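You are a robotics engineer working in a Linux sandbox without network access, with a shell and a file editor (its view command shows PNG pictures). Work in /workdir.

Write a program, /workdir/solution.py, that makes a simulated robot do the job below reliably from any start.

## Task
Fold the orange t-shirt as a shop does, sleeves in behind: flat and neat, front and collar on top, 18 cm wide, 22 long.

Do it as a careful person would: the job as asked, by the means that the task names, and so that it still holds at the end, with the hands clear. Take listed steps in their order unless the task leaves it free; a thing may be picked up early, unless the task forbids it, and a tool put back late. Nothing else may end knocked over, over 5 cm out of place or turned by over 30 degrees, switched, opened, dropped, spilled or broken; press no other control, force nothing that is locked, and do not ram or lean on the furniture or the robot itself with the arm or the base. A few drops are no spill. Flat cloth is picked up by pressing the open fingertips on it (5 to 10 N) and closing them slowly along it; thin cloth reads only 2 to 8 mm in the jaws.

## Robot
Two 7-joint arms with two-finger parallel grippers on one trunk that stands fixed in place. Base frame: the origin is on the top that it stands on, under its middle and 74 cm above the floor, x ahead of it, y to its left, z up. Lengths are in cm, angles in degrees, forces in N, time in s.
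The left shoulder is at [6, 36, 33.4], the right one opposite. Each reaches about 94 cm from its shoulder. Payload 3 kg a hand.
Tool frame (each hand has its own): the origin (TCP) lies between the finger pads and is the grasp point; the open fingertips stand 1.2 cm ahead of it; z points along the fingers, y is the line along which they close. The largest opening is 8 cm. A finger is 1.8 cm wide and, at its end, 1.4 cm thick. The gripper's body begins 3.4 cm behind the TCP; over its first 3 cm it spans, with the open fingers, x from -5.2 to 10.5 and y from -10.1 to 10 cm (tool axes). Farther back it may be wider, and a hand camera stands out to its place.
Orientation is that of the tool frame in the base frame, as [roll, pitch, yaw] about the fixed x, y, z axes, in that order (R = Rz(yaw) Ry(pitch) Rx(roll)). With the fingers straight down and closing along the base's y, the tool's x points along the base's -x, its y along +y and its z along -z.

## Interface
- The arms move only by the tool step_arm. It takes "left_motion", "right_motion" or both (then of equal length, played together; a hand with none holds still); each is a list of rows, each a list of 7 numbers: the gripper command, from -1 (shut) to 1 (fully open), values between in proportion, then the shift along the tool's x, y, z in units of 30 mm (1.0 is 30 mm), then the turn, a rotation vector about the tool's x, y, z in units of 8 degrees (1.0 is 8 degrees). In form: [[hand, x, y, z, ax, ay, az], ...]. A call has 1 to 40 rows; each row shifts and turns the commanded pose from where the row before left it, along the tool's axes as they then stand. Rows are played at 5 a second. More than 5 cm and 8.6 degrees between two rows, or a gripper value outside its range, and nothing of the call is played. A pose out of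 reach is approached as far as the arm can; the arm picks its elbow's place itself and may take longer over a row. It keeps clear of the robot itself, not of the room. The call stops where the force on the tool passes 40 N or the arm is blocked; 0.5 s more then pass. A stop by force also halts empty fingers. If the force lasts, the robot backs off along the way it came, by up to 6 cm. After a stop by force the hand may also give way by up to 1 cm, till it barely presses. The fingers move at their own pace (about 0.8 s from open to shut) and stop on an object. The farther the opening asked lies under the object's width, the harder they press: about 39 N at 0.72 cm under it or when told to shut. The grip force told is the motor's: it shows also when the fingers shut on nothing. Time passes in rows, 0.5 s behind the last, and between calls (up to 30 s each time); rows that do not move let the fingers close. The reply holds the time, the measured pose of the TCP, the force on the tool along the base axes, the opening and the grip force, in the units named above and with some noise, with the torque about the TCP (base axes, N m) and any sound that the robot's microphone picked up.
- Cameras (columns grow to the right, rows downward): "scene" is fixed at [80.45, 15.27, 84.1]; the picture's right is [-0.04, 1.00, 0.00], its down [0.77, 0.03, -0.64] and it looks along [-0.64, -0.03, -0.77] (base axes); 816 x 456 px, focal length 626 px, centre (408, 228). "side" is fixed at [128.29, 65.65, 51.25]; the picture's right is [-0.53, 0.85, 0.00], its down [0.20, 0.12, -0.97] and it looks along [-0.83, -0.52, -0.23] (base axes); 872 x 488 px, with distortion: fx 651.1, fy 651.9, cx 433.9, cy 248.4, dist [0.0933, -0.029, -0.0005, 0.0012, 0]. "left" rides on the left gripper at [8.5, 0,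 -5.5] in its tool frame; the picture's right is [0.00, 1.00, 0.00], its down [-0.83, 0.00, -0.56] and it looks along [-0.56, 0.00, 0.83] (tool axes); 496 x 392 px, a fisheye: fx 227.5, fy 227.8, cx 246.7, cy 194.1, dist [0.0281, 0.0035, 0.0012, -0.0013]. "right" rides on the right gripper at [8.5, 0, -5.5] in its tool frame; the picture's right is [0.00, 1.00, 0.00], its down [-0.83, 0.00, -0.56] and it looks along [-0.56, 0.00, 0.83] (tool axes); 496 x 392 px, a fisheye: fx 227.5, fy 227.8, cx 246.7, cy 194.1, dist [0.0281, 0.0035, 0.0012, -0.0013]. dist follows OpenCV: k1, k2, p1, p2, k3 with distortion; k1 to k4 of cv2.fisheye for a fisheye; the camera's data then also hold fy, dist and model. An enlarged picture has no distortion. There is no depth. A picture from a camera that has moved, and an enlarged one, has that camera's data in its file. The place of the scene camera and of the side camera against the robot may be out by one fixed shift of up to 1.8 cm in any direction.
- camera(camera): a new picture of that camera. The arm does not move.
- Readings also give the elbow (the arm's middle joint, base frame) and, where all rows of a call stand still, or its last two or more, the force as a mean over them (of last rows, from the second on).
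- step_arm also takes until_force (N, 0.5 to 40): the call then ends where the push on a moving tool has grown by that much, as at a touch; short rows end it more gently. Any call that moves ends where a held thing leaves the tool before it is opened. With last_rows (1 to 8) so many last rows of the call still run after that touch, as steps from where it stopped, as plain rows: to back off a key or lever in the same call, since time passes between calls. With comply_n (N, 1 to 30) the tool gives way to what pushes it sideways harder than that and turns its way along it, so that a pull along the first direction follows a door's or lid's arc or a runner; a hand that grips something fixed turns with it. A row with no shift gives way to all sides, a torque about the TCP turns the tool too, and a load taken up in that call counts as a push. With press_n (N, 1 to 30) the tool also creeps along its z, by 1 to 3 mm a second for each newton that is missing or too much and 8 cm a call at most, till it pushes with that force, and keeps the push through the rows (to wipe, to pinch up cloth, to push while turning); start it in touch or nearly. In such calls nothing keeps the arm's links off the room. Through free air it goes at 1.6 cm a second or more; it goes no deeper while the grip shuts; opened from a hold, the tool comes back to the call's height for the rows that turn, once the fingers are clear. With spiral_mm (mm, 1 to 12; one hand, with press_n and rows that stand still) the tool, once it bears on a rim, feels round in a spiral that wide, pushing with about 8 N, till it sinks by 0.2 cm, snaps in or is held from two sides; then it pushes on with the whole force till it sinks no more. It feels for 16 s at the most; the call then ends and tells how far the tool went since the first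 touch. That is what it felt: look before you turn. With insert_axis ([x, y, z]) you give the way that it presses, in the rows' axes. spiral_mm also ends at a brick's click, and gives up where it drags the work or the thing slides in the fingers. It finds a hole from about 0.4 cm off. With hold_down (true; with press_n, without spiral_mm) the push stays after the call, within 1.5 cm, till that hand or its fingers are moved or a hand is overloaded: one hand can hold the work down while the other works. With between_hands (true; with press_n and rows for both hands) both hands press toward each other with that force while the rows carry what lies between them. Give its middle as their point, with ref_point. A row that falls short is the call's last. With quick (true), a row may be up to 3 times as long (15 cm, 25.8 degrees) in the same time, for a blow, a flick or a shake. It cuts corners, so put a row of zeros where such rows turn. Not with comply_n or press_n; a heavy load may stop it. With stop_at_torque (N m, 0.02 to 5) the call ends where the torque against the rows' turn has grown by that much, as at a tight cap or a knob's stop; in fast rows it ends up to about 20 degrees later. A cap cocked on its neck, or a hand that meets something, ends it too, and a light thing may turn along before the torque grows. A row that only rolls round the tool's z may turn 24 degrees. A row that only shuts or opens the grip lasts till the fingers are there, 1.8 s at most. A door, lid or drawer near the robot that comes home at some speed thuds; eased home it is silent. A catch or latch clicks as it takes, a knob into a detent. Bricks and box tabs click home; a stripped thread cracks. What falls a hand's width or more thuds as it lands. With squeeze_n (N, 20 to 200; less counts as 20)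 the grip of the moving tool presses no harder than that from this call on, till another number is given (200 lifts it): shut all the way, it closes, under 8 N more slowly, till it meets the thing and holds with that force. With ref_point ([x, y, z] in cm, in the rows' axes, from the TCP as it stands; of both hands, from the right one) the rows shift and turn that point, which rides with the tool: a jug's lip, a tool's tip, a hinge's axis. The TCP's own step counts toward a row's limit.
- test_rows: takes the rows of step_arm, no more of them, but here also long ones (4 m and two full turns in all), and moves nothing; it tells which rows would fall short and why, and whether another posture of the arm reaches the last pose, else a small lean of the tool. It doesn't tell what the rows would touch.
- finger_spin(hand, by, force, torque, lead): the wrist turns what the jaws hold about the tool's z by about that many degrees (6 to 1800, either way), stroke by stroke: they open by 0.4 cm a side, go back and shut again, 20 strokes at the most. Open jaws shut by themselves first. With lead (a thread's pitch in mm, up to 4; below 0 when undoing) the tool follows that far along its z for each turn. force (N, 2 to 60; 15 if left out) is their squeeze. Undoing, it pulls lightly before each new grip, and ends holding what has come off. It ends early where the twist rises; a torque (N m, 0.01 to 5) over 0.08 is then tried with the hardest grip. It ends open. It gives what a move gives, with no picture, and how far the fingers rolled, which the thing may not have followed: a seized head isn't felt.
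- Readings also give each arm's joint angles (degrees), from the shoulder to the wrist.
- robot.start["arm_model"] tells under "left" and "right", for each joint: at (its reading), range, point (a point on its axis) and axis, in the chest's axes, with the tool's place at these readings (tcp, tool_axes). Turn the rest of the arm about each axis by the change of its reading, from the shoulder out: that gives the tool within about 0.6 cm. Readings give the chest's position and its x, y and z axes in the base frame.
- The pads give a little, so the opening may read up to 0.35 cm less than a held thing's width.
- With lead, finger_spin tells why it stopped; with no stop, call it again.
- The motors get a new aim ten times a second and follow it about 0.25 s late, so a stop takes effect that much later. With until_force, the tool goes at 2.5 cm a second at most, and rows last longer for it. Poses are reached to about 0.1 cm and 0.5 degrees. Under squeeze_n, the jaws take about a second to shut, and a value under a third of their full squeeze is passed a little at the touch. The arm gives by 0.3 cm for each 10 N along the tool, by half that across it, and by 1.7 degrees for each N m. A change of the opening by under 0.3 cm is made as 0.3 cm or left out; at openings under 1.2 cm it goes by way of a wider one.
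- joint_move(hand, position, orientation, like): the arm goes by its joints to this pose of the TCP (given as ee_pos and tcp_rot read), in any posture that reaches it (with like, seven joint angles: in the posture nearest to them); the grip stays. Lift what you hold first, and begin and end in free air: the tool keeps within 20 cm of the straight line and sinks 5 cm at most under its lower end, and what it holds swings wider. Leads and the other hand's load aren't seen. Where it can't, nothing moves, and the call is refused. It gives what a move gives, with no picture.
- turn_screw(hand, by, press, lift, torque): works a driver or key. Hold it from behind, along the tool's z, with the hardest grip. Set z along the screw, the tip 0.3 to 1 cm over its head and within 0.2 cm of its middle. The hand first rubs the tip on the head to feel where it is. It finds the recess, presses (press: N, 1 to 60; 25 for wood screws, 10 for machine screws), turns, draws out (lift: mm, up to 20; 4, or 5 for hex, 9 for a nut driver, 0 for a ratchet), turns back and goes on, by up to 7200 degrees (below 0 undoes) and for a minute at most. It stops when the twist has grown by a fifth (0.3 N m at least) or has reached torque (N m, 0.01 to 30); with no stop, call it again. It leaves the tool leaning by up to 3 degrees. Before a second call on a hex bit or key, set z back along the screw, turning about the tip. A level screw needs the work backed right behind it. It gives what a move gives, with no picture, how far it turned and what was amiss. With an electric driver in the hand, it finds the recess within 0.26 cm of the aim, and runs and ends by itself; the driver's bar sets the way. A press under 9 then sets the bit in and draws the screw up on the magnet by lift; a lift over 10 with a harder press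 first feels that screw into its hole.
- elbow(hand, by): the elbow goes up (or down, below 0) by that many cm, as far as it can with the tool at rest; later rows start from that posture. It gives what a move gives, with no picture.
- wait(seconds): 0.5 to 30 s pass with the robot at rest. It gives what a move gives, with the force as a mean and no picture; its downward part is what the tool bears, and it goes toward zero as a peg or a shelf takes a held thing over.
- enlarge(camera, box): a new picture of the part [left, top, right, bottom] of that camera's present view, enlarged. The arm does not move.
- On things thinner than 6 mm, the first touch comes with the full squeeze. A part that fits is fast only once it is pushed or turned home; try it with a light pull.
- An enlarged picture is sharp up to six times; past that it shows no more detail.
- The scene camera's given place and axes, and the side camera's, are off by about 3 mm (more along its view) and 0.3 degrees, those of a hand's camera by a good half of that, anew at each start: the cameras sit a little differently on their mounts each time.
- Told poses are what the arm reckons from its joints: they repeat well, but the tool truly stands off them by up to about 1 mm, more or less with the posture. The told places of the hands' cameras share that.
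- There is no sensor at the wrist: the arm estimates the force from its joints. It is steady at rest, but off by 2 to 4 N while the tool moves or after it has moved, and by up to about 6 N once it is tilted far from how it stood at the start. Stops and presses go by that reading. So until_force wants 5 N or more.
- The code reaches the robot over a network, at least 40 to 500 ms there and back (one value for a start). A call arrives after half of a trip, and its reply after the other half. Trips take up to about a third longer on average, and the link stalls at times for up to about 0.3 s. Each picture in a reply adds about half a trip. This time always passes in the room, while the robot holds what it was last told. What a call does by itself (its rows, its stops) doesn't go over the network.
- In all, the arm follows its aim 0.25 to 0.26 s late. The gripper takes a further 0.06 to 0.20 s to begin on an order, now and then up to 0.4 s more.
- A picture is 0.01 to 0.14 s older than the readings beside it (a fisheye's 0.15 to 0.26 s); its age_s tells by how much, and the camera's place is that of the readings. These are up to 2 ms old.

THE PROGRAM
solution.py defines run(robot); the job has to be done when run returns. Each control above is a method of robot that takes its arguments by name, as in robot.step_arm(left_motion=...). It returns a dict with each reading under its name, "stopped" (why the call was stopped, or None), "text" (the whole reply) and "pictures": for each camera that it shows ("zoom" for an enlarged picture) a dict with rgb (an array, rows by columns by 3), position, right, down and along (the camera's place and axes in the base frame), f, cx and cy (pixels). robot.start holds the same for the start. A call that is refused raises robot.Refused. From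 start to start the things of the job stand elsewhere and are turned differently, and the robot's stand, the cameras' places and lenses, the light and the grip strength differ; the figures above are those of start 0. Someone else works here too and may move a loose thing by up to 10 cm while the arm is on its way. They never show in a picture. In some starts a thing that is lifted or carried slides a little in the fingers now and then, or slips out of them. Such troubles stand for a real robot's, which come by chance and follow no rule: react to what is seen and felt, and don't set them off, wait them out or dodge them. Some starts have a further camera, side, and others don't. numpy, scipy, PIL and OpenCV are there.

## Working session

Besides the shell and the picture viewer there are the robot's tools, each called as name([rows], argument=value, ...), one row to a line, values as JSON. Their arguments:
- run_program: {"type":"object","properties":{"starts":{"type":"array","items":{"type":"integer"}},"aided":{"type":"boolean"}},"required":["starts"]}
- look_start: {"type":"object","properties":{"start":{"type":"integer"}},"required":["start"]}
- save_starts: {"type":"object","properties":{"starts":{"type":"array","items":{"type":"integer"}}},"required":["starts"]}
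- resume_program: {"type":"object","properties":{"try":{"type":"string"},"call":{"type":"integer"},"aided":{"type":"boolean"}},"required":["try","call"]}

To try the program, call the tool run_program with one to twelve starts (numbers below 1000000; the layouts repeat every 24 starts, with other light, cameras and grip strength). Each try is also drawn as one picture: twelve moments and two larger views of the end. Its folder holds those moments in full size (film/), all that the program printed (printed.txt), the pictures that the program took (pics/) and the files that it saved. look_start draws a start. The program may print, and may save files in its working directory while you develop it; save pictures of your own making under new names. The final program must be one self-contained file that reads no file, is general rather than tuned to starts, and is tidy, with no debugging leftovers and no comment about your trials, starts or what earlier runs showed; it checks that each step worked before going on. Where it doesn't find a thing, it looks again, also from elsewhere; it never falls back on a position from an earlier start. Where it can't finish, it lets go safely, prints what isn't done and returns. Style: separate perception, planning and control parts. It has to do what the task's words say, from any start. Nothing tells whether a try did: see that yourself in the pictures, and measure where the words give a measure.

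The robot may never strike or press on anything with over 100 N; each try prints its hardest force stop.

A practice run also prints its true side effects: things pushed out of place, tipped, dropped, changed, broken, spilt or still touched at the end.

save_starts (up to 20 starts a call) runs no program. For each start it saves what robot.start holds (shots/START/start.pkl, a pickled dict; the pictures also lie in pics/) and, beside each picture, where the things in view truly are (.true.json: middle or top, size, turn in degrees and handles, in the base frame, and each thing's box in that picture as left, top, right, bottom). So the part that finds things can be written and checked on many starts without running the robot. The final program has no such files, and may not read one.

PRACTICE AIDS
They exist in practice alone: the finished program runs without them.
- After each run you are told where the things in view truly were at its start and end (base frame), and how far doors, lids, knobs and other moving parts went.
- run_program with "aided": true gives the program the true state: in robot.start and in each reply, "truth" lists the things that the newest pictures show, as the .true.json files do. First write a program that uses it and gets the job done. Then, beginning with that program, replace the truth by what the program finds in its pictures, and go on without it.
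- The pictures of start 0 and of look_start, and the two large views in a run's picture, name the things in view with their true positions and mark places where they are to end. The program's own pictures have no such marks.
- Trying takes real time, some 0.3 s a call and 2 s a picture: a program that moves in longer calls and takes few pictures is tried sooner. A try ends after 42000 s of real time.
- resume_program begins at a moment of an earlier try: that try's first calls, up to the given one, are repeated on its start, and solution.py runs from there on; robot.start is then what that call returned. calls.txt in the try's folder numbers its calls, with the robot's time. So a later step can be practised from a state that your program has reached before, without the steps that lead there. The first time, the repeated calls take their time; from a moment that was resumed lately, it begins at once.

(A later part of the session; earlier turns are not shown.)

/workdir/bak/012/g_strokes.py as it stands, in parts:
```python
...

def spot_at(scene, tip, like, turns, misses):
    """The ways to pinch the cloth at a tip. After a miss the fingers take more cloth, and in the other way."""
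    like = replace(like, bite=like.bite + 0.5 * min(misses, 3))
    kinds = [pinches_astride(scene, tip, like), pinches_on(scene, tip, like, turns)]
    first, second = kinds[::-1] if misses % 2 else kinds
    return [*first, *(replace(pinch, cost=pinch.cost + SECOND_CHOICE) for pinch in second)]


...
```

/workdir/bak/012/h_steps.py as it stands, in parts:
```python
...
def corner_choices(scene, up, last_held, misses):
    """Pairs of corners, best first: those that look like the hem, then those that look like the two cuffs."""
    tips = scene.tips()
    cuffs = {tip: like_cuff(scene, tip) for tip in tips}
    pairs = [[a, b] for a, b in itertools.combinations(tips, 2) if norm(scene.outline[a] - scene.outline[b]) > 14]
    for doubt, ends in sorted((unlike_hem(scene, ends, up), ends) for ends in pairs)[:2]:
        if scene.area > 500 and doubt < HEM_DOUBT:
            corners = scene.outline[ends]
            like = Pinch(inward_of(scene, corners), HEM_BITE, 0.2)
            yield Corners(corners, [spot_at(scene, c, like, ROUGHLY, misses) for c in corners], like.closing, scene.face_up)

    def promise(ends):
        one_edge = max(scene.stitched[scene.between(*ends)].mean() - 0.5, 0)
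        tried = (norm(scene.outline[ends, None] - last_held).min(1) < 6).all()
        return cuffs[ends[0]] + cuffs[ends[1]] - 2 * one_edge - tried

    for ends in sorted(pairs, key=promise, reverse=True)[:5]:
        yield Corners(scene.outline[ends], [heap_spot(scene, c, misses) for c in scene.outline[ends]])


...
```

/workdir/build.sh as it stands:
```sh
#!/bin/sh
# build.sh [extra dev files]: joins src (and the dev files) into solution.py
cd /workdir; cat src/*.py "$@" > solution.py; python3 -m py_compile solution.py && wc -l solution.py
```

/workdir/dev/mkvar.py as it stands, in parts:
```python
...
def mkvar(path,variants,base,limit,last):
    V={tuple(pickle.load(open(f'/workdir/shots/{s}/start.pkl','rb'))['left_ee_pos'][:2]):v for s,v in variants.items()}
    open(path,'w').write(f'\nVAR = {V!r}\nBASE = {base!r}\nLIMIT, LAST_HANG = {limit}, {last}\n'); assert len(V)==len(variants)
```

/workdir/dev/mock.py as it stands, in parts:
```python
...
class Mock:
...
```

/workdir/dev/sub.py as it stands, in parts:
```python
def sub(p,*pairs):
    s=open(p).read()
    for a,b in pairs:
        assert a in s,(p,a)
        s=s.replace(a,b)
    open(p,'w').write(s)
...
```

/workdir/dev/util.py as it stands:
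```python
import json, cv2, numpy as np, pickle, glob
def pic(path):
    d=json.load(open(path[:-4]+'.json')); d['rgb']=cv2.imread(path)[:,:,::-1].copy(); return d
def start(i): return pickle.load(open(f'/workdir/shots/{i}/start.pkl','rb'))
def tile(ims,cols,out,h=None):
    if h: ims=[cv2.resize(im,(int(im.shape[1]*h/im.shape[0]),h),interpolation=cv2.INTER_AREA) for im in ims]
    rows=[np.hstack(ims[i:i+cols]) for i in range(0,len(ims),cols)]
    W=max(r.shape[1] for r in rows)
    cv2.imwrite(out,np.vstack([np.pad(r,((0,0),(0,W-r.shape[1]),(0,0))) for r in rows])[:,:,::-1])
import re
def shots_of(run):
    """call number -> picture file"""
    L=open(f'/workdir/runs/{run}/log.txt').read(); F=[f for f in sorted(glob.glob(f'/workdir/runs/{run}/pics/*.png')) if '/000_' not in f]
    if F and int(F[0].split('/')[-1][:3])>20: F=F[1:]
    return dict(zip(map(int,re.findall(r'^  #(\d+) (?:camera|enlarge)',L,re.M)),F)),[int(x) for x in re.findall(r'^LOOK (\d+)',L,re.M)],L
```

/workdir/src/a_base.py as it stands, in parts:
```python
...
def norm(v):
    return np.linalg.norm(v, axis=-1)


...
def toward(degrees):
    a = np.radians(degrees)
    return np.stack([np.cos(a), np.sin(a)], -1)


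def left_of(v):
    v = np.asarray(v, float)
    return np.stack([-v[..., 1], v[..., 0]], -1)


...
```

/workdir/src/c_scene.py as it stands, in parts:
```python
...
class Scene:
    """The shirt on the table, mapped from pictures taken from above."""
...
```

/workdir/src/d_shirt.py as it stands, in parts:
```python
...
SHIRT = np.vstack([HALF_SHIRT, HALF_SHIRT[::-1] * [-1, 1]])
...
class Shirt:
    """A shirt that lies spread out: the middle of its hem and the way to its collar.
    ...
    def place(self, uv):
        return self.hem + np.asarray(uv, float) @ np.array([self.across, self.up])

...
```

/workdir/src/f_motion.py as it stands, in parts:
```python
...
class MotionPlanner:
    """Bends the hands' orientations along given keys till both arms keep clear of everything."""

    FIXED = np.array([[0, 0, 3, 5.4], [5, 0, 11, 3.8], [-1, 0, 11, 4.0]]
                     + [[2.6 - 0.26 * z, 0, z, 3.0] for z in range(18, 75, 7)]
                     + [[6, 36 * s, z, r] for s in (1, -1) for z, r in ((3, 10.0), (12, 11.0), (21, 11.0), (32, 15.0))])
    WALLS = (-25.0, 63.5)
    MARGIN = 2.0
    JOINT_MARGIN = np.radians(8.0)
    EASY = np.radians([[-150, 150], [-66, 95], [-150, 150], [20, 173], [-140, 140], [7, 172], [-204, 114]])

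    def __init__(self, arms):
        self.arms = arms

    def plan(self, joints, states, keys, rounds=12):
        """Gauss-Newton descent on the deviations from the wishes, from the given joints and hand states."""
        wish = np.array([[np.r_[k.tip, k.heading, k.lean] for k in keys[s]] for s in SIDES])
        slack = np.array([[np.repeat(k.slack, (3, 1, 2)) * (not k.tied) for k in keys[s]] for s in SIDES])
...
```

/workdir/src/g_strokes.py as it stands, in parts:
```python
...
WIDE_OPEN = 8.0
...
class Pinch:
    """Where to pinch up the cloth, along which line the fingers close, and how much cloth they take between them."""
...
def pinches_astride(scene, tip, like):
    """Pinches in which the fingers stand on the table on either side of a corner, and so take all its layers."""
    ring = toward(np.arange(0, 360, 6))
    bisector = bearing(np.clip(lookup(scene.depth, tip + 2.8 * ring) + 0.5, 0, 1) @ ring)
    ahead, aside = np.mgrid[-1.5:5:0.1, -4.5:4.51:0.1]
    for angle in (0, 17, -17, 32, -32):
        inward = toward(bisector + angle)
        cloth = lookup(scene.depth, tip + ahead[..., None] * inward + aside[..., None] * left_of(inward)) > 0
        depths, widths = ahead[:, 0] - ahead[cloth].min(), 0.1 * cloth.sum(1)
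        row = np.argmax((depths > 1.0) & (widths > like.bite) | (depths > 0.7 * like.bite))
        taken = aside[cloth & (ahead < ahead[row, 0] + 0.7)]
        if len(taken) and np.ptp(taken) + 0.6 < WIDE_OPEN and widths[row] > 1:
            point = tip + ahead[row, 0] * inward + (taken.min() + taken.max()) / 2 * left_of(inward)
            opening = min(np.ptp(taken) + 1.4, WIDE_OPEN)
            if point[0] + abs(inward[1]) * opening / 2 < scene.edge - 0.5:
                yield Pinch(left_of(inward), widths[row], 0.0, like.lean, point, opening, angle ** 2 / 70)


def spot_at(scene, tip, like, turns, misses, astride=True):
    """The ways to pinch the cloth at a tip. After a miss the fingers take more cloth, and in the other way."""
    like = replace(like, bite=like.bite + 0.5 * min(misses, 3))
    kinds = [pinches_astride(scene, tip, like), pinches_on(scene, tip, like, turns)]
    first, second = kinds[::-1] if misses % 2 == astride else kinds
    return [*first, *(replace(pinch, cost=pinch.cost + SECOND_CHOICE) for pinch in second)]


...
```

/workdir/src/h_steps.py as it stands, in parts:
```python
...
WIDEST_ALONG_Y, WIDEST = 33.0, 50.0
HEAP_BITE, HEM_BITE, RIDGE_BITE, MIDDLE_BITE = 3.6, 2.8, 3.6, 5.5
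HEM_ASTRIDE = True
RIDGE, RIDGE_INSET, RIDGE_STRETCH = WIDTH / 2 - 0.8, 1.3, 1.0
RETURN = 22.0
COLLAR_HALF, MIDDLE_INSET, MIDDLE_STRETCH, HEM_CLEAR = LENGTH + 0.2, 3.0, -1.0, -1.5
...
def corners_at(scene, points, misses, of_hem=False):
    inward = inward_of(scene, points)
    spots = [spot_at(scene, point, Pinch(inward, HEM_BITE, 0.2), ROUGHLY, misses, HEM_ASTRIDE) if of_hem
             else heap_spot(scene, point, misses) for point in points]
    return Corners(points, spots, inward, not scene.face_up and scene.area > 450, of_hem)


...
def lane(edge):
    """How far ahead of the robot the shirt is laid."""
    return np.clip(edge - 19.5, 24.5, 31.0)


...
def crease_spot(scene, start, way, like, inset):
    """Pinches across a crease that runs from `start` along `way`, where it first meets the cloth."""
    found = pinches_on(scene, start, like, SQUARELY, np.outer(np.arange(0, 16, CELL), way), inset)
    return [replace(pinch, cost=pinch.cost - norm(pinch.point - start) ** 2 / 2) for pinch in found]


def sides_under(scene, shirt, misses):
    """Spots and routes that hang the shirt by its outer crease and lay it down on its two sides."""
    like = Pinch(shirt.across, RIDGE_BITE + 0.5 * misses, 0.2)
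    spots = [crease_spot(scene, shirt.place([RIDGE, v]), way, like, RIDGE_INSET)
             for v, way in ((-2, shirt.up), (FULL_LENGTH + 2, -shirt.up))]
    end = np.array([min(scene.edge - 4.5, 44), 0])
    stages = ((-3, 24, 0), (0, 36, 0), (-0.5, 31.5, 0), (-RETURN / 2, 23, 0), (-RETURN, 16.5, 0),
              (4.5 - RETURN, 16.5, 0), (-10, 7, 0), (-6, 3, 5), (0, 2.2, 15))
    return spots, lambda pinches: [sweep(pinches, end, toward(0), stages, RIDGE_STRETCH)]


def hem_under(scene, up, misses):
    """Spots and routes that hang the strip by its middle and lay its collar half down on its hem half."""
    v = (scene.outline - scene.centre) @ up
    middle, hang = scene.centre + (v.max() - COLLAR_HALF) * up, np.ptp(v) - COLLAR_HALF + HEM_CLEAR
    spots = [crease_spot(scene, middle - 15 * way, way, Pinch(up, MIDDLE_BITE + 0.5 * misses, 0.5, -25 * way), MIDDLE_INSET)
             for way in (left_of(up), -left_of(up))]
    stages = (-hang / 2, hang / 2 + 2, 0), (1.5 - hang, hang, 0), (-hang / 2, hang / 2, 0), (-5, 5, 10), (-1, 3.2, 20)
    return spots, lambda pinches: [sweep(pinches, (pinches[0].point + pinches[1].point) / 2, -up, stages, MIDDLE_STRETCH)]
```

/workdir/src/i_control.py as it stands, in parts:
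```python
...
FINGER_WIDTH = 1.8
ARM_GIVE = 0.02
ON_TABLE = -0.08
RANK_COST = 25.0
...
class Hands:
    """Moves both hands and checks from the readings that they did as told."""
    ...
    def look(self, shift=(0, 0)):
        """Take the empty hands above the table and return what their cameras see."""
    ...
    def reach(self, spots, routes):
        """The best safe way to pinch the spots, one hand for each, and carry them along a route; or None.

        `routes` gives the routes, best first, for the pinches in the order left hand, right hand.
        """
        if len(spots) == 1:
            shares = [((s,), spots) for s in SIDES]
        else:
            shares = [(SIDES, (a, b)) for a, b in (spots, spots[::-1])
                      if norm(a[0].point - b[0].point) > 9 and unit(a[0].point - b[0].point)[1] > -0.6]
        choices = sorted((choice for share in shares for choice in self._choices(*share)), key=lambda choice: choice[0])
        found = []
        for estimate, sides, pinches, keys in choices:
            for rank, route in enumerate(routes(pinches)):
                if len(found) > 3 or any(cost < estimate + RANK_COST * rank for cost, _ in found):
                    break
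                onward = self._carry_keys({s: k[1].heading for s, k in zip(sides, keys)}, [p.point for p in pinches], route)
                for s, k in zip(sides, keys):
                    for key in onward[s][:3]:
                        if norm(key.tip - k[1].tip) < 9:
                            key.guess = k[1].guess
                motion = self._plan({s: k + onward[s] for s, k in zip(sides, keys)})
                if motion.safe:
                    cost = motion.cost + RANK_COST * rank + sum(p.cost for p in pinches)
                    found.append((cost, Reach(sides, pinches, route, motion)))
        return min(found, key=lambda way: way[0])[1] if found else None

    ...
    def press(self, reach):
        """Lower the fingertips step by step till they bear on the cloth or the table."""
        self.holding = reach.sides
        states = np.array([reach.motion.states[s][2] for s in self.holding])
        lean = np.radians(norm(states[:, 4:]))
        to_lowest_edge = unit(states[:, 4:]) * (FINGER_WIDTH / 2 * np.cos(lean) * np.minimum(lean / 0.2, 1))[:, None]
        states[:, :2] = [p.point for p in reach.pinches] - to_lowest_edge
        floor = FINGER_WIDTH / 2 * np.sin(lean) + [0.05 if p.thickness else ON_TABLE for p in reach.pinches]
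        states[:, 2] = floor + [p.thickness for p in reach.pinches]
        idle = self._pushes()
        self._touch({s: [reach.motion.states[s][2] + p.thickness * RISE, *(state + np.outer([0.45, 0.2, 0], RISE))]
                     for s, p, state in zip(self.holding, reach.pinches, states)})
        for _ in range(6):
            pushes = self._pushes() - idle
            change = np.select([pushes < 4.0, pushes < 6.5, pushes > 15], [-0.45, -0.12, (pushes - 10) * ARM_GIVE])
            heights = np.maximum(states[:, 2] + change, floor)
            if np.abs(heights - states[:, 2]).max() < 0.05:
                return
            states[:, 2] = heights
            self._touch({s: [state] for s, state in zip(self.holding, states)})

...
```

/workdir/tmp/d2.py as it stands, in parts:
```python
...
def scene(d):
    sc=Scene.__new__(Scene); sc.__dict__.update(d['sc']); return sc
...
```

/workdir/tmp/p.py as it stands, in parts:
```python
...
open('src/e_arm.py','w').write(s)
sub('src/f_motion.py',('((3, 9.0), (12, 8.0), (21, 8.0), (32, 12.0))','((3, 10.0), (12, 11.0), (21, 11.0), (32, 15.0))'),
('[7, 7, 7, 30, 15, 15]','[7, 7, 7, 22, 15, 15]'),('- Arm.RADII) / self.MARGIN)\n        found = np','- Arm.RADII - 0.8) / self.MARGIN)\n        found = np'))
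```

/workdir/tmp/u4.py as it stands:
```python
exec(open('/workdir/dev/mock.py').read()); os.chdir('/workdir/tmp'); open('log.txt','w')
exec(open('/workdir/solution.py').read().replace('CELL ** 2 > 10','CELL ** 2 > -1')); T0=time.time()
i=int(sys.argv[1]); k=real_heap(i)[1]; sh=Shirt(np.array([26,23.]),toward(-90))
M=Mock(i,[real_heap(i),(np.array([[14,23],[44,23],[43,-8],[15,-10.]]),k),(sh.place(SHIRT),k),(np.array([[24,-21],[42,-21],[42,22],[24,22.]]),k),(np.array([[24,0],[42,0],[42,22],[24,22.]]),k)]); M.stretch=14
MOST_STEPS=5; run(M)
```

```bash
cd /workdir; grep -n -B12 -A3 'fell short' runs/021_start103/log.txt | cut -c1-260; grep -n 'reach' runs/021_start103/log.txt | head -2 | cut -c1-500; cat tmp/u1.py; echo ----; cat tmp/u3.py; cat dev/sub.py dev/load.py dev/mkvar.py
```

```text
30-      l p=[18.01, 4.48, 2.4] F=[1.9, -0.1, -2.5] w=0.42 q=[43, 18, 21, 156, 106, 25, 10]
31-      r p=[11.32, -15.88, 2.41] F=[-0.1, 3.4, 0.0] w=0.39 q=[71, 10, 4, 170, -9, 26, -179]
32-  #15 step_arm {'left_motion': 15, 'right_motion': 15} t=21.0 real=379 T=569 stop=None
33-      l p=[33.34, 10.87, 47.02] F=[0.7, 0.7, -1.7] w=0.42 q=[18, -34, 7, 133, 32, 88, 95]
34-      r p=[33.26, -9.97, 47.11] F=[0.0, 2.4, -1.3] w=0.38 q=[66, -28, -17, 123, -6, 94, -199]
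35-  #16 step_arm {'left_motion': 37, 'right_motion': 37, 'until_force': 5} t=25.0 real=365 T=934 stop=stopped in row 17 (left hand): the force on the tool changed by as much as was asked; the commanded pose now lies on the row's line, as far along as the tool
36-      l p=[33.36, 16.58, 46.94] F=[2.2, -1.3, -0.7] w=0.42 q=[16, -38, 2, 135, 29, 92, 90]
37-      r p=[33.21, -16.0, 47.13] F=[-2.2, 4.0, 0.1] w=0.38 q=[63, -35, -19, 128, -10, 96, -202]
38-NOTE width 31.283129837450517 limit 50.0
39-  #17 step_arm {'left_motion': 26, 'right_motion': 26} t=30.2 real=513 T=1448 stop=None
40-      l p=[46.67, -23.95, 47.26] F=[-0.9, 0.9, -0.1] w=0.38 q=[47, 47, 19, 28, -5, 105, 44]
41-      r p=[15.67, -24.06, 47.14] F=[1.2, 3.0, 0.1] w=0.36 q=[36, -59, 7, 142, 4, 118, -122]
42:TROUBLE step 1 failed: an arm fell short of its goal
43-  #18 step_arm {'left_motion': 13, 'right_motion': 13} t=34.1 real=334 T=1781 stop=None
44-      l p=[45.71, 0.07, 7.25] F=[-1.2, 0.5, -0.5] w=0.38 q=[29, 26, 12, 126, -10, 33, 34]
45-      r p=[14.77, -0.15, 7.17] F=[-0.9, 1.3, 0.0] w=0.36 q=[32, 11, 40, 156, 12, 23, -96]
16:reach [array([17. ,  4.8]), array([ 11.4, -15.5])] 2s (('left', 'right'), 33, 0.36, [(array([17.9,  4.5]), -36, 4, 6.2), (array([ 11.4, -15.5]), 170, 0, 6.6)], [array([ 20.6,   8. ,   7.2,  53. ,  20.1,  26.7,  43.5,  22. ,   1.4, -17.4,   6.1,  10.8]), array([ 11.8, -12.1,   7.7, 262.5,   3.4,  25.6,  18.5,  22. ,   1.4, 180.9,  13.4,  -4.7])])
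69:reach [array([49.3, -1.4]), array([21.5,  5.8])] 19s (('left', 'right'), 7, 0.19, [(array([49.3, -1.4]), -93, 0, 5.8), (array([21.5,  5.8]), 24, 4, 7.2)], [array([  49.6,   -1.4,    8.5, -182.8,    2.3,   -0.1,   44.7,   22. ,    1.4, -168.1,    5.6,   10. ]), array([ 21.5,   5.8,   8.5, 114.3,  -0.3,   0.6,  17.3,  22. ,   1.4, 127.6,   7.6,  -4.1])])
exec(open('/workdir/dev/load.py').read()); exec(open('/workdir/dev/mock.py').read())
def show(r): return r and (round(r.motion.cost),round(float(r.motion.breach),2),[(p.point,round(p.cost)) for p in r.pinches],[r.motion.states[s][[1,-1],3:].ravel().round() for s in r.sides])
for run,k,k2 in (('013_start49',2,4),('013_start70',2,4),('013_start55',4,6),('013_start52',2,4)):
    P,N,L=shots_of(run); edge=float(re.findall(r'edge (\S+) star',L)[-1]); sh=eval(re.findall(r'^NOTE laid (Shirt\(.*?misfit=\S+\))',L,re.M)[-1],{'array':np.array,'np':np,'Shirt':Shirt})
    h=Hands(Mock(int(run[9:]),[flat((26,20),-90)])); h._views=lambda s:[]; h.look()
    sc=Scene([View(pic(P[N[k]-2+j])) for j in (0,1)],.5,edge); t=time.time(); print(run,show(h.reach(*sides_under(sc,sh,0))),round(time.time()-t))
    sc=Scene([View(pic(P[N[k2]-2+j])) for j in (0,1)],.5,edge); t=time.time(); print('   ',show(h.reach(*hem_under(sc,sh.up,0))),round(time.time()-t))
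----
exec(open('/workdir/tmp/u1.py').read().split('for run')[0])
P,N,L=shots_of('018_start49'); h=Hands(Mock(49,[flat((26,20),-90)])); h._views=lambda s:[]; h.look()
sc=Scene([View(pic(P[N[1]-2+j])) for j in (0,1)],1.,60)
for MIDDLE_INSET in (2.5,3,3.5,4): print(show(h.reach(*hem_under(sc,toward(-89),0))))
def sub(p,*pairs):
    s=open(p).read()
    for a,b in pairs:
        assert a in s,(p,a)
        s=s.replace(a,b)
    open(p,'w').write(s)
def cut(p,a,b,new):
    s=open(p).read(); i=s.index(a); j=s.index(b,i) if b else len(s); open(p,'w').write(s[:i]+new+s[j:])
import sys, glob, time, os
os.environ.setdefault('OMP_NUM_THREADS','1'); os.environ.setdefault('OPENBLAS_NUM_THREADS','1')
sys.path.insert(0,'/workdir/dev')
from util import *
for _f in sorted(glob.glob('/workdir/src/*.py')): exec(compile(open(_f).read(),_f,'exec'))
np.set_printoptions(precision=1,suppress=True,linewidth=170)
import pickle
def mkvar(path,variants,base,limit,last):
    V={tuple(pickle.load(open(f'/workdir/shots/{s}/start.pkl','rb'))['left_ee_pos'][:2]):v for s,v in variants.items()}
    open(path,'w').write(f'\nVAR = {V!r}\nBASE = {base!r}\nLIMIT, LAST_HANG = {limit}, {last}\n'); assert len(V)==len(variants)
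```

```bash
cd /workdir; cp -r src bak/021; python3 - <<'E'
exec(open('dev/sub.py').read())
sub('src/i_control.py',("ON_TABLE = -0.08","ON_TABLE = 0.08"),
 ("        floor = FINGER_WIDTH / 2 * np.sin(lean) + [0.05 if p.thickness else ON_TABLE for p in reach.pinches]\n","        floor = FINGER_WIDTH / 2 * np.sin(lean) + ON_TABLE\n"))
sub('src/f_motion.py',("[20, 173]","[38, 173]"))
sub('src/g_strokes.py',
 ("like.lean, point, opening, angle ** 2 / 70)","like.lean, point, opening, cost)"),
 ("            opening = min(np.ptp(taken) + 1.4, WIDE_OPEN)\n","            opening = min(np.ptp(taken) + 1.4, WIDE_OPEN)\n            cost = angle ** 2 / 70 + 3 * max(opening - like.bite - 2.2, 0) ** 2\n"),
 ("def spot_at(scene, tip, like, turns, misses, astride=True):","def spot_at(scene, tip, like, turns, misses):"),
 ("kinds[::-1] if misses % 2 == astride else kinds","kinds[::-1] if misses % 2 else kinds"))
sub('src/h_steps.py',("HEM_ASTRIDE = True\n",""),("ROUGHLY, misses, HEM_ASTRIDE)","ROUGHLY, misses)"),
 ("HEAP_BITE, HEM_BITE, RIDGE_BITE, MIDDLE_BITE = 3.6,","HEAP_BITE, HEM_BITE, RIDGE_BITE, MIDDLE_BITE = 2.8,"),
 ("np.clip(edge - 19.5, 24.5, 31.0)","np.clip(edge - 19.5, 24.5, 29.0)"),
 ("min(scene.edge - 4.5, 44)","min(scene.edge - 4.5, 42)"),
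 ("""    spots = [crease_spot(scene, middle - 15 * way, way, Pinch(up, MIDDLE_BITE + 0.5 * misses, 0.5, -25 * way), MIDDLE_INSET)
             for way in (left_of(up), -left_of(up))]
""","""    likes = [(way, Pinch(up, MIDDLE_BITE + 0.5 * misses, 0.5, -25 * way)) for way in (left_of(up), -left_of(up))]
    spots = [[replace(pinch, cost=pinch.cost + 15 * less) for less in (0, 0.7, 1.4)
              for pinch in crease_spot(scene, middle - 15 * way, way, like, MIDDLE_INSET - less)] for way, like in likes]
"""))
E
cat > tmp/w1.py <<'E'
exec(open('/workdir/dev/mock.py').read())
def show(r): return r and (round(r.motion.cost),round(float(r.motion.breach),2),[(p.point.round(1).tolist(),round(p.cost)) for p in r.pinches])
def setup(i,poly,edge,level=.5):
    h=Hands(Mock(i,[(np.array(poly,float),np.zeros((5,2)))])); return h,Scene(h.look(),level,edge)
if sys.argv[1]=='hem':
  for i,edge in ((97,60),(96,40.1),(117,45)):
    for dx in (-2,0,2):
      for sg in (1,-1):
        for ang,cy in ((0,0),(6,3),(-6,-3)):
            end=min(edge-4.5,42); up=toward(sg*90+ang); c=np.array([end-7.5+dx,cy]); poly=[c+a*9*left_of(up)+b*21*up for a,b in((1,1),(1,-1),(-1,-1),(-1,1))]
            h,sc=setup(i,poly,edge); t=time.time(); print(i,dx,sg,ang,show(h.reach(*hem_under(sc,up,0))),round(time.time()-t),flush=True)
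if sys.argv[1]=='sides':
  for i,edge in ((97,60),(96,40.1),(117,45)):
    for dx in (-3,0,3):
      for sg in (1,-1):
        for ang,cy in ((0,0),(10,4),(-10,-4)):
            up=toward(sg*90+ang); sh=Shirt(np.array([lane(edge+2.5)+dx,cy])-23*up,up)
            h,sc=setup(i,sh.place(SHIRT),edge); t=time.time(); print(i,dx,sg,ang,show(h.reach(*sides_under(sc,sh,0))),round(time.time()-t),flush=True)
E
(timeout 560 python3 tmp/w1.py hem > tmp/o1.txt 2>&1 &) ; timeout 560 python3 tmp/w1.py sides > tmp/o2.txt 2>&1; sleep 3; cat tmp/o1.txt | cut -c1-120; grep -c . tmp/o2.txt; grep None tmp/o2.txt
```

```text
97 -2 1 0 (1, 0.05, [([38.5, -1.2], 0), ([26.5, -1.2], 0)]) 1
97 -2 1 6 (3, 0.09, [([38.5, 2.4], 0), ([26.5, 1.2], 0)]) 1
97 -2 1 -6 (2, 0.18, [([38.2, -4.9], 0), ([26.3, -3.6], 0)]) 1
97 -2 -1 0 (1, 0.1, [([26.5, 1.2], 0), ([38.5, 1.2], 0)]) 1
97 -2 -1 6 (1, 0.14, [([26.3, 3.3], 0), ([38.2, 4.6], 0)]) 1
97 -2 -1 -6 (3, 0.08, [([26.5, -1.4], 0), ([38.5, -2.7], 0)]) 1
97 0 1 0 (1, 0.09, [([40.5, -1.2], 0), ([28.5, -1.2], 0)]) 1
97 0 1 6 (2, 0.06, [([40.5, 2.4], 0), ([28.5, 1.2], 0)]) 1
97 0 1 -6 (1, 0.05, [([40.2, -4.9], 0), ([28.3, -3.6], 0)]) 1
97 0 -1 0 (1, 0.12, [([28.5, 1.2], 0), ([40.5, 1.2], 0)]) 1
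97 0 -1 6 (2, 0.22, [([28.3, 3.3], 0), ([40.2, 4.6], 0)]) 1
97 0 -1 -6 (2, 0.1, [([28.5, -1.4], 0), ([40.5, -2.7], 0)]) 1
97 2 1 0 (2, 0.22, [([42.5, -1.2], 0), ([30.5, -1.2], 0)]) 1
97 2 1 6 (2, 0.11, [([42.5, 2.4], 0), ([30.5, 1.1], 0)]) 1
97 2 1 -6 (2, 0.18, [([42.2, -4.8], 0), ([30.3, -3.6], 0)]) 1
97 2 -1 0 (1, 0.04, [([30.5, 1.2], 0), ([42.5, 1.2], 0)]) 1
97 2 -1 6 (1, 0.08, [([30.3, 3.3], 0), ([42.2, 4.6], 0)]) 1
97 2 -1 -6 (1, 0.05, [([30.5, -1.4], 0), ([42.4, -2.7], 0)]) 1
96 -2 1 0 (3, 0.07, [([32.0, -1.2], 0), ([21.0, -1.2], 8)]) 1
96 -2 1 6 (5, 0.19, [([32.0, 2.4], 0), ([21.1, 1.3], 8)]) 1
96 -2 1 -6 (3, 0.06, [([31.8, -4.9], 0), ([20.8, -3.7], 8)]) 1
96 -2 -1 0 (3, 0.07, [([21.0, 1.2], 8), ([32.0, 1.2], 0)]) 1
96 -2 -1 6 (7, 0.13, [([31.8, 4.6], 0), ([20.9, 3.4], 8)]) 1
96 -2 -1 -6 (5, 0.11, [([21.1, -1.5], 8), ([32.0, -2.7], 0)]) 1
96 0 1 0 (7, 0.15, [([22.0, -1.2], 0), ([34.0, -1.2], 0)]) 1
96 0 1 6 (9, 0.16, [([22.3, 1.2], 0), ([34.0, 2.4], 0)]) 1
96 0 1 -6 (6, 0.05, [([22.1, -3.6], 0), ([33.8, -4.8], 0)]) 1
96 0 -1 0 (7, 0.15, [([34.0, 1.2], 0), ([22.0, 1.2], 0)]) 1
96 0 -1 6 (6, 0.06, [([33.8, 4.6], 0), ([22.1, 3.3], 0)]) 1
96 0 -1 -6 (9, 0.19, [([34.0, -2.7], 0), ([22.3, -1.4], 0)]) 1
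96 2 1 0 (4, 0.26, [([36.0, -1.2], 0), ([24.0, -1.2], 0)]) 1
96 2 1 6 (4, 0.14, [([36.0, 2.4], 0), ([24.3, 1.2], 0)]) 1
96 2 1 -6 (4, 0.2, [([35.8, -4.8], 0), ([24.1, -3.6], 0)]) 1
96 2 -1 0 (2, 0.05, [([24.0, 1.2], 0), ([36.0, 1.2], 0)]) 1
96 2 -1 6 (3, 0.18, [([24.1, 3.3], 0), ([35.8, 4.6], 0)]) 1
96 2 -1 -6 (5, 0.16, [([24.3, -1.4], 0), ([36.0, -2.7], 0)]) 1
117 -2 1 0 (2, 0.14, [([37.0, -1.2], 0), ([25.0, -1.2], 0)]) 1
117 -2 1 6 (4, 0.14, [([37.0, 2.4], 0), ([25.0, 1.1], 0)]) 1
117 -2 1 -6 (3, 0.25, [([36.7, -4.8], 0), ([24.8, -3.6], 0)]) 1
117 -2 -1 0 (2, 0.19, [([25.0, 1.2], 0), ([37.0, 1.2], 0)]) 1
117 -2 -1 6 (2, 0.19, [([24.8, 3.3], 0), ([36.7, 4.6], 0)]) 1
117 -2 -1 -6 (3, 0.09, [([25.0, -1.4], 0), ([37.0, -2.7], 0)]) 1
117 0 1 0 (2, 0.09, [([39.0, -1.2], 0), ([27.0, -1.2], 0)]) 1
117 0 1 6 (2, 0.18, [([39.0, 2.4], 0), ([27.0, 1.2], 0)]) 1
117 0 1 -6 (2, 0.16, [([38.7, -4.8], 0), ([26.8, -3.6], 0)]) 1
117 0 -1 0 (2, 0.26, [([27.0, 1.2], 0), ([39.0, 1.2], 0)]) 1
117 0 -1 6 (1, 0.1, [([26.8, 3.3], 0), ([38.7, 4.6], 0)]) 1
117 0 -1 -6 (2, 0.07, [([27.0, -1.4], 0), ([39.0, -2.7], 0)]) 1
117 2 1 0 (1, 0.02, [([41.0, -1.2], 0), ([29.0, -1.2], 0)]) 1
117 2 1 6 (2, 0.07, [([41.0, 2.4], 0), ([29.0, 1.2], 0)]) 1
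117 2 1 -6 (1, 0.08, [([40.7, -4.8], 0), ([28.8, -3.6], 0)]) 1
117 2 -1 0 (1, 0.07, [([29.0, 1.2], 0), ([41.0, 1.2], 0)]) 1
117 2 -1 6 (2, 0.2, [([28.8, 3.3], 0), ([40.7, 4.6], 0)]) 1
117 2 -1 -6 (2, 0.07, [([29.0, -1.4], 0), ([41.0, -2.7], 0)]) 1
54
```

```bash
cd /workdir; tail -12 runs/021_start97/log.txt | cut -c1-420; grep -n 'reach' runs/021_start117/log.txt | tail -1 | cut -c1-400
```

```text
      l p=[33.0, 14.99, 36.2] F=[0.0, 0.8, -2.7] w=7.95 q=[38, -39, 0, 150, 0, 69, -52]
  #61 camera {'camera': 'left'} t=None real=1 T=4762 stop=None
  #62 camera {'camera': 'right'} t=None real=2 T=4763 stop=None
TRUTH 62 {"name": "orange t-shirt", "centre": [37.3, 1.1, 0.8], "corners": [[45.7, 19.9, 0.8], [30.4, 20.1, 1.7], [28.0, -21.3, 0.4], [47.0, -21.0, 0.7]], "top_z": 2.5, "own_corners": [[35.6, -21.6, 0.2], [42.9, -21.8, 0.2], [32.3, 11.6, 0.5], [44.3, 11.9, 0.1]], "lies_open": 0.49, "neck": [37.6, 20.5, 0.2]}
  #63 enlarge {'camera': 'left', 'box': [106, 0, 386, 280]} t=None real=2 T=4765 stop=None
LOOK 63 area 682.5 edge 60.0 star 36.3125
NOTE final strip [18.7 42.2] 86 star 36 2.5
  #64 enlarge {'camera': 'right', 'box': [146, 39, 303, 255]} t=None real=1 T=4767 stop=None
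STEP fold 4
reach [array([41.5, -2. ]), array([32.5, -2. ])] 0s None
TROUBLE Starting over: the middle of the shirt is out of reach.
GUARD
157:reach [array([27.6,  1.3]), array([37.8,  0.7])] 2s (('left', 'right'), 4, 0.15, [(array([27.6,  1.3]), -94, 0, 5.5), (array([37.8,  0.7]), -94, 0, 5.5)], [array([  24. ,    1.4,    7.7, -181.9,  -26.5,    0.9,   28. ,    0.2,    3.2, -184.8,  -30.8,   17.1]), array([ 41.7,   0.4,   7.5, 176.5,  29. ,  -1.8,  37.3,  -0.3,   3.2, 176.5,  37.2,  17. ])])
```

save_starts(starts=[122,125,128,129,131,133,135,136,139,140,142,143])

```text
shots/122: start.pkl, pics/000_scene.true.json, pics/000_right.true.json, pics/000_left.true.json, pics/000_side.true.json
shots/125: start.pkl, pics/000_scene.true.json, pics/000_right.true.json, pics/000_left.true.json, pics/000_side.true.json
shots/128: start.pkl, pics/000_scene.true.json, pics/000_right.true.json, pics/000_left.true.json, pics/000_side.true.json
shots/129: start.pkl, pics/000_scene.true.json, pics/000_right.true.json, pics/000_left.true.json, pics/000_side.true.json
shots/131: start.pkl, pics/000_scene.true.json, pics/000_right.true.json, pics/000_left.true.json, pics/000_side.true.json
shots/133: start.pkl, pics/000_scene.true.json, pics/000_right.true.json, pics/000_left.true.json, pics/000_side.true.json
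shots/135: start.pkl, pics/000_scene.true.json, pics/000_right.true.json, pics/000_left.true.json, pics/000_side.true.json
shots/136: start.pkl, pics/000_scene.true.json, pics/000_right.true.json, pics/000_left.true.json, pics/000_side.true.json
shots/139: start.pkl, pics/000_scene.true.json, pics/000_right.true.json, pics/000_left.true.json, pics/000_side.true.json
shots/140: start.pkl, pics/000_scene.true.json, pics/000_right.true.json, pics/000_left.true.json, pics/000_side.true.json
shots/142: start.pkl, pics/000_scene.true.json, pics/000_right.true.json, pics/000_left.true.json, pics/000_side.true.json
shots/143: start.pkl, pics/000_scene.true.json, pics/000_right.true.json, pics/000_left.true.json, pics/000_side.true.json
```

```bash
cd /workdir; python3 - <<'E'
exec(open('dev/sub.py').read())
sub('src/i_control.py',("norm(a[0].point - b[0].point) > 9 and","norm(a[0].point - b[0].point) > 7 and"))
E
./build.sh dev/logged.py dev/v20.py dev/x7.py; time python3 tmp/u4.py 97; grep -v '^  ' tmp/log.txt | grep -v TRUTH | cut -c1-200
```

```text
1465 solution.py
VARIANT {'HEM_ASTRIDE': 1, 'ON_TABLE': -0.08, 'MIDDLE_INSET': 3.4, 'HEM_CLEAR': -1.2, 'MIDDLE_STRETCH': 0.2, 'FOLD_PACE': 2.4, 'RIDGE_STRETCH': 0.2, 'FOLD_AWAY': 1.0, 'SQUEEZE': 35}
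LOOK 4 area 265.8125 edge 60.0 star 0.0
NOTE corners [ 24.9   4.5  13.9 -14.2] None False
STEP hang 1
reach [array([25.1,  3.7]), array([ 15.3, -13.8])] 1s (('left', 'right'), 42, 0.64, [(array([25.7,  3.7]), 9, 4, 5.2), (array([ 13.5, -12.8]), 140, 8, 6.1)], [array([  25.6,    7.6,    7.5,  -88.7,   
NOTE width 30.07018045133892 limit 50.0
LOOK 25 area 937.4375 edge 60.0 star 0.0
NOTE laid None None
NOTE corners [ 15.4 -10.   42.7  -7.7] [-0.1  1. ] False
STEP hang 2
reach [array([16. , -9.1]), array([42. , -7.1])] 7s (('left', 'right'), 11, 0.15, [(array([16.9, -9.6]), 158, 8, 6.2), (array([42. , -7.1]), -132, 4, 6.2)], [array([  16.6,  -10.4,    8.5, -111. ,   -
NOTE width 27.190454096749846 limit 28.028726301340804
LOOK 46 area 1489.625 edge 60.0 star 0.0
NOTE laid None None
NOTE corners [41.2 22.9 10.8 22.9] [-0. -1.] False
STEP hang 3
reach [array([40.4, 22. ]), array([11.5, 22.3])] 1s (('left', 'right'), 20, 0.26, [(array([40.4, 22. ]), -41, 0, 5.4), (array([10.9, 21.3]), 61, 8, 6.1)], [array([41.5, 23.1,  8.3, 48.6,  7.4,  8.4, 4
NOTE width 28.76219462755498 limit 29.65100161663616
LOOK 67 area 785.375 edge 60.0 star 0.0
NOTE laid None None
NOTE corners [ 24.3 -20.9  41.7 -20.9] [-0.  1.] False
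STEP hang 4
reach [array([ 24.9, -20.1]), array([ 41.1, -20.1])] 6s (('left', 'right'), 17, 0.22, [(array([ 24.9, -20.1]), 140, 0, 5.1), (array([ 41.5, -19.5]), -123, 5, 5.6)], [array([  24.4,  -20.7,    8.5, -13
NOTE width 28.885269364435498 limit 29.779253829942714
LOOK 88 area 405.5625 edge 60.0 star 0.0
NOTE laid None None
NOTE corners [24.3  0.1 41.8 21.8] None False
STEP hang 5
reach [array([25. ,  0.8]), array([41.1, 21.1])] 6s (('left', 'right'), 18, 0.42, [(array([41.1, 21.1]), -45, 0, 5.4), (array([25. ,  0.8]), 137, 0, 5.4)], [array([  41.6,   21.7,    8.5, -134.8,    4
NOTE width 35.590920060032694 limit 50.0
LOOK 109 area 405.5625 edge 60.0 star 0.0
NOTE laid None None
NOTE corners [24.3  0.1 41.8 21.8] None False
STEP hang 6
reach [array([25. ,  0.8]), array([41.1, 21.1])] 5s (('left', 'right'), 15, 0.22, [(array([41.1, 21.1]), -45, 0, 5.4), (array([25. ,  0.8]), 137, 0, 5.4)], [array([  41.8,   21.8,    8.4, -134.8,    5
Traceback (most recent call last):
GiveUp: it took too many steps

real	0m31.182s
user	0m30.668s
sys	0m0.377s
```

```bash
cd /workdir; python3 - <<'E'
exec(open('dev/mkvar.py').read())
S=[122,125,128,129,131,133,135,136,139,140,142,143]
V={s:{'HEM_CLEAR':(-1.5,-3.0)[i%2],'MIDDLE_INSET':(2.5,3.1)[i//2%2],'FOLD_AWAY':(1.0,2.0)[i//4%2],'RIDGE_STRETCH':(1.0,0.2)[(i+i//2)%2]} for i,s in enumerate(S)}
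mkvar('dev/v22.py',V,{'SQUEEZE':0},11500,10200)
E
./build.sh dev/logged.py dev/v22.py dev/x7.py; cp -r src bak/022
```

```text
1465 solution.py
```

run_program(starts=[122,125,128,129,131,133,135,136,139,140,142,143], aided=true)

```text
start 122: the program ran to its end; ended at 142 s after 73 calls; force stops 1, the hardest at 40 N; side effects: none; picture: runs/023_start122/film.png
truly, at the start (base frame, cm): orange t-shirt middle [21.1, -0.8, 2.8], its own corners (two of the hem, then the upper outer ends) [[18.9, -6.9, 0.2], [27.8, -4.7, 0.2], [30.7, -1.9, 0.1], [12.6, -4.6, 0.1]], the middle of its top edge [23.9, 9.0, 0.2], 21% lying open; small screen middle [33.5, -61.0, 11.3], turned -90.0 degrees
truly, at the end (base frame, cm): orange t-shirt middle [35.7, 7.3, 1.7], its own corners (two of the hem, then the upper outer ends) [[32.8, 13.8, 0.2], [43.9, 12.0, 0.3], [31.6, 12.6, 1.4], [42.5, 12.2, 1.6]], the middle of its top edge [37.1, 19.2, 0.2], 25% lying open

start 125: the program ran to its end; ended at 697 s after 341 calls; force stops 1, the hardest at 49 N; side effects: none; picture: runs/023_start125/film.png
truly, at the start (base frame, cm): orange t-shirt middle [19.9, 5.1, 2.8], its own corners (two of the hem, then the upper outer ends) [[23.4, 10.7, 0.2], [14.2, 10.4, 0.2], [10.7, 8.3, 0.1], [29.0, 7.0, 0.1]], the middle of its top edge [15.1, -3.8, 0.2], 20% lying open
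truly, at the end (base frame, cm): orange t-shirt middle [32.8, 4.8, 2.0], its own corners (two of the hem, then the upper outer ends) [[27.6, 6.8, 0.1], [42.1, 4.6, 0.2], [26.7, 10.5, 1.0], [39.1, 7.7, 0.1]], the middle of its top edge [31.4, 17.3, 0.2], 25% lying open

start 128: the program ran to its end; ended at 1108 s after 450 calls; force stops 1, the hardest at 55 N; side effects: none; picture: runs/023_start128/film.png
truly, at the start (base frame, cm): orange t-shirt middle [20.1, 8.9, 2.8], its own corners (two of the hem, then the upper outer ends) [[24.0, 14.2, 0.2], [14.8, 14.5, 0.2], [11.2, 12.6, 0.1], [29.4, 10.2, 0.1]], the middle of its top edge [14.8, 0.2, 0.2], 20% lying open
truly, at the end (base frame, cm): orange t-shirt middle [32.5, 0.4, 1.2], its own corners (two of the hem, then the upper outer ends) [[26.7, -19.9, 0.2], [39.0, -20.2, 0.4], [34.5, 13.6, 0.8], [41.3, 6.5, 0.9]], the middle of its top edge [30.7, 18.1, 0.7], 48% lying open

start 129: the program ran to its end; ended at 238 s after 125 calls; force stops 0; side effects: none; picture: runs/023_start129/film.png
truly, at the start (base frame, cm): orange t-shirt middle [17.9, -0.5, 2.8], its own corners (two of the hem, then the upper outer ends) [[17.5, -7.0, 0.2], [25.4, -2.3, 0.2], [27.4, 1.3, 0.1], [10.8, -6.6, 0.1]], the middle of its top edge [17.7, 9.7, 0.2], 20% lying open
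truly, at the end (base frame, cm): orange t-shirt middle [34.8, 6.1, 1.7], its own corners (two of the hem, then the upper outer ends) [[26.6, 10.4, 0.1], [38.9, 7.5, 0.1], [29.0, 10.1, 2.7], [38.2, 9.5, 1.8]], the middle of its top edge [35.8, 17.7, 0.2], 27% lying open

start 131: the program ran to its end; ended at 314 s after 137 calls; force stops 0; side effects: none; picture: runs/023_start131/film.png
truly, at the start (base frame, cm): orange t-shirt middle [25.6, 4.4, 2.8], its own corners (two of the hem, then the upper outer ends) [[24.8, -2.1, 0.2], [32.9, 2.1, 0.2], [35.1, 5.5, 0.1], [18.1, -1.3, 0.1]], the middle of its top edge [26.0, 14.5, 0.2], 21% lying open
truly, at the end (base frame, cm): orange t-shirt middle [34.5, 6.9, 1.9], its own corners (two of the hem, then the upper outer ends) [[32.2, 11.1, 0.1], [38.1, 9.2, 0.1], [31.7, 10.4, 3.8], [41.2, 11.3, 2.4]], the middle of its top edge [34.7, 18.6, 0.2], 25% lying open

start 133: the program ran to its end; ended at 185 s after 97 calls; force stops 0; side effects: none; picture: runs/023_start133/film.png
truly, at the start (base frame, cm): orange t-shirt middle [26.0, 10.3, 2.8], its own corners (two of the hem, then the upper outer ends) [[28.4, 16.4, 0.2], [19.4, 14.4, 0.2], [16.4, 11.7, 0.1], [34.6, 13.9, 0.1]], the middle of its top edge [23.0, 0.6, 0.2], 20% lying open
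truly, at the end (base frame, cm): orange t-shirt middle [32.1, -7.3, 2.0], its own corners (two of the hem, then the upper outer ends) [[33.2, -4.0, 0.2], [29.9, -4.7, 0.1], [38.5, -11.3, 0.1], [26.4, -13.0, 0.6]], the middle of its top edge [29.6, -19.0, 0.3], 25% lying open

start 135: the program ran to its end; ended at 284 s after 139 calls; force stops 1, the hardest at 40 N; side effects: none; picture: runs/023_start135/film.png
truly, at the start (base frame, cm): orange t-shirt middle [18.2, 3.8, 2.8], its own corners (two of the hem, then the upper outer ends) [[18.5, -2.7, 0.2], [25.9, 2.8, 0.2], [27.5, 6.5, 0.1], [11.8, -3.0, 0.1]], the middle of its top edge [17.0, 13.9, 0.2], 20% lying open
truly, at the end (base frame, cm): orange t-shirt middle [35.0, -7.1, 1.8], its own corners (two of the hem, then the upper outer ends) [[43.4, -13.2, 0.9], [27.0, -8.5, 0.1], [39.9, -10.3, 2.8], [31.2, -10.9, 2.3]], the middle of its top edge [35.5, -17.5, 0.4], 26% lying open

start 136: the program ran to its end; ended at 269 s after 122 calls; force stops 0; side effects: none; picture: runs/023_start136/film.png
truly, at the start (base frame, cm): orange t-shirt middle [17.4, 7.7, 2.8], its own corners (two of the hem, then the upper outer ends) [[18.4, 14.2, 0.2], [10.1, 10.3, 0.2], [7.8, 6.9, 0.1], [25.0, 13.1, 0.1]], the middle of its top edge [16.6, -2.4, 0.2], 20% lying open
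truly, at the end (base frame, cm): orange t-shirt middle [32.5, 5.0, 2.0], its own corners (two of the hem, then the upper outer ends) [[30.8, 6.8, 1.7], [39.3, 6.4, 0.2], [29.4, 11.4, 1.1], [40.2, 7.8, 1.6]], the middle of its top edge [29.1, 17.0, 0.2], 26% lying open

start 139: the program ran to its end; ended at 876 s after 456 calls; force stops 0; side effects: none; picture: runs/023_start139/film.png
truly, at the start (base frame, cm): orange t-shirt middle [26.2, 4.5, 2.8], its own corners (two of the hem, then the upper outer ends) [[30.3, 9.6, 0.2], [21.2, 10.4, 0.2], [17.5, 8.7, 0.1], [35.5, 5.3, 0.1]], the middle of its top edge [20.3, -3.8, 0.2], 21% lying open
truly, at the end (base frame, cm): orange t-shirt middle [30.7, 4.7, 1.0], its own corners (two of the hem, then the upper outer ends) [[35.4, 21.2, 0.4], [19.2, 19.8, 0.4], [24.4, -12.2, 2.2], [40.1, 0.4, 0.1]], the middle of its top edge [27.6, -12.2, 0.2], 60% lying open

start 140: the program ran to its end; ended at 745 s after 319 calls; force stops 2, the hardest at 40 N; side effects: none; picture: runs/023_start140/film.png
truly, at the start (base frame, cm): orange t-shirt middle [19.3, -2.8, 2.8], its own corners (two of the hem, then the upper outer ends) [[23.5, 2.3, 0.2], [14.3, 3.2, 0.2], [10.6, 1.5, 0.1], [28.6, -2.1, 0.1]], the middle of its top edge [13.4, -11.1, 0.2], 20% lying open
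truly, at the end (base frame, cm): orange t-shirt middle [33.2, 6.8, 2.4], its own corners (two of the hem, then the upper outer ends) [[32.2, 13.7, 0.3], [30.3, 9.0, 1.3], [30.6, 13.6, 2.1], [39.8, 7.2, 0.1]], the middle of its top edge [29.4, 20.8, 1.3], 22% lying open

start 142: the program ran to its end; ended at 235 s after 113 calls; force stops 2, the hardest at 55 N; side effects: none; picture: runs/023_start142/film.png
truly, at the start (base frame, cm): orange t-shirt middle [23.5, 14.0, 2.8], its own corners (two of the hem, then the upper outer ends) [[20.6, 8.1, 0.2], [29.7, 9.3, 0.2], [32.9, 11.8, 0.1], [14.6, 11.2, 0.1]], the middle of its top edge [27.4, 23.4, 0.2], 21% lying open
truly, at the end (base frame, cm): orange t-shirt middle [34.7, 5.3, 1.8], its own corners (two of the hem, then the upper outer ends) [[31.1, 5.9, 0.1], [40.0, 9.5, 0.5], [33.8, 12.2, 0.3], [42.4, 6.7, 1.6]], the middle of its top edge [32.3, 17.4, 0.2], 26% lying open; small screen middle [32.2, -43.8, 11.3], turned -90.0 degrees

start 143: the program ran to its end; ended at 832 s after 419 calls; force stops 1, the hardest at 47 N; side effects: none; picture: runs/023_start143/film.png
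truly, at the start (base frame, cm): orange t-shirt middle [19.7, 1.4, 2.8], its own corners (two of the hem, then the upper outer ends) [[20.6, 7.9, 0.2], [12.3, 3.9, 0.2], [10.1, 0.5, 0.1], [27.2, 6.9, 0.1]], the middle of its top edge [19.0, -8.7, 0.2], 20% lying open
truly, at the end (base frame, cm): orange t-shirt middle [31.4, -7.5, 2.3], its own corners (two of the hem, then the upper outer ends) [[28.2, -5.1, 0.3], [28.0, -3.0, 0.1], [28.5, -9.0, 0.1], [31.1, -9.7, 3.6]], the middle of its top edge [30.9, -19.4, 1.1], 24% lying open
```

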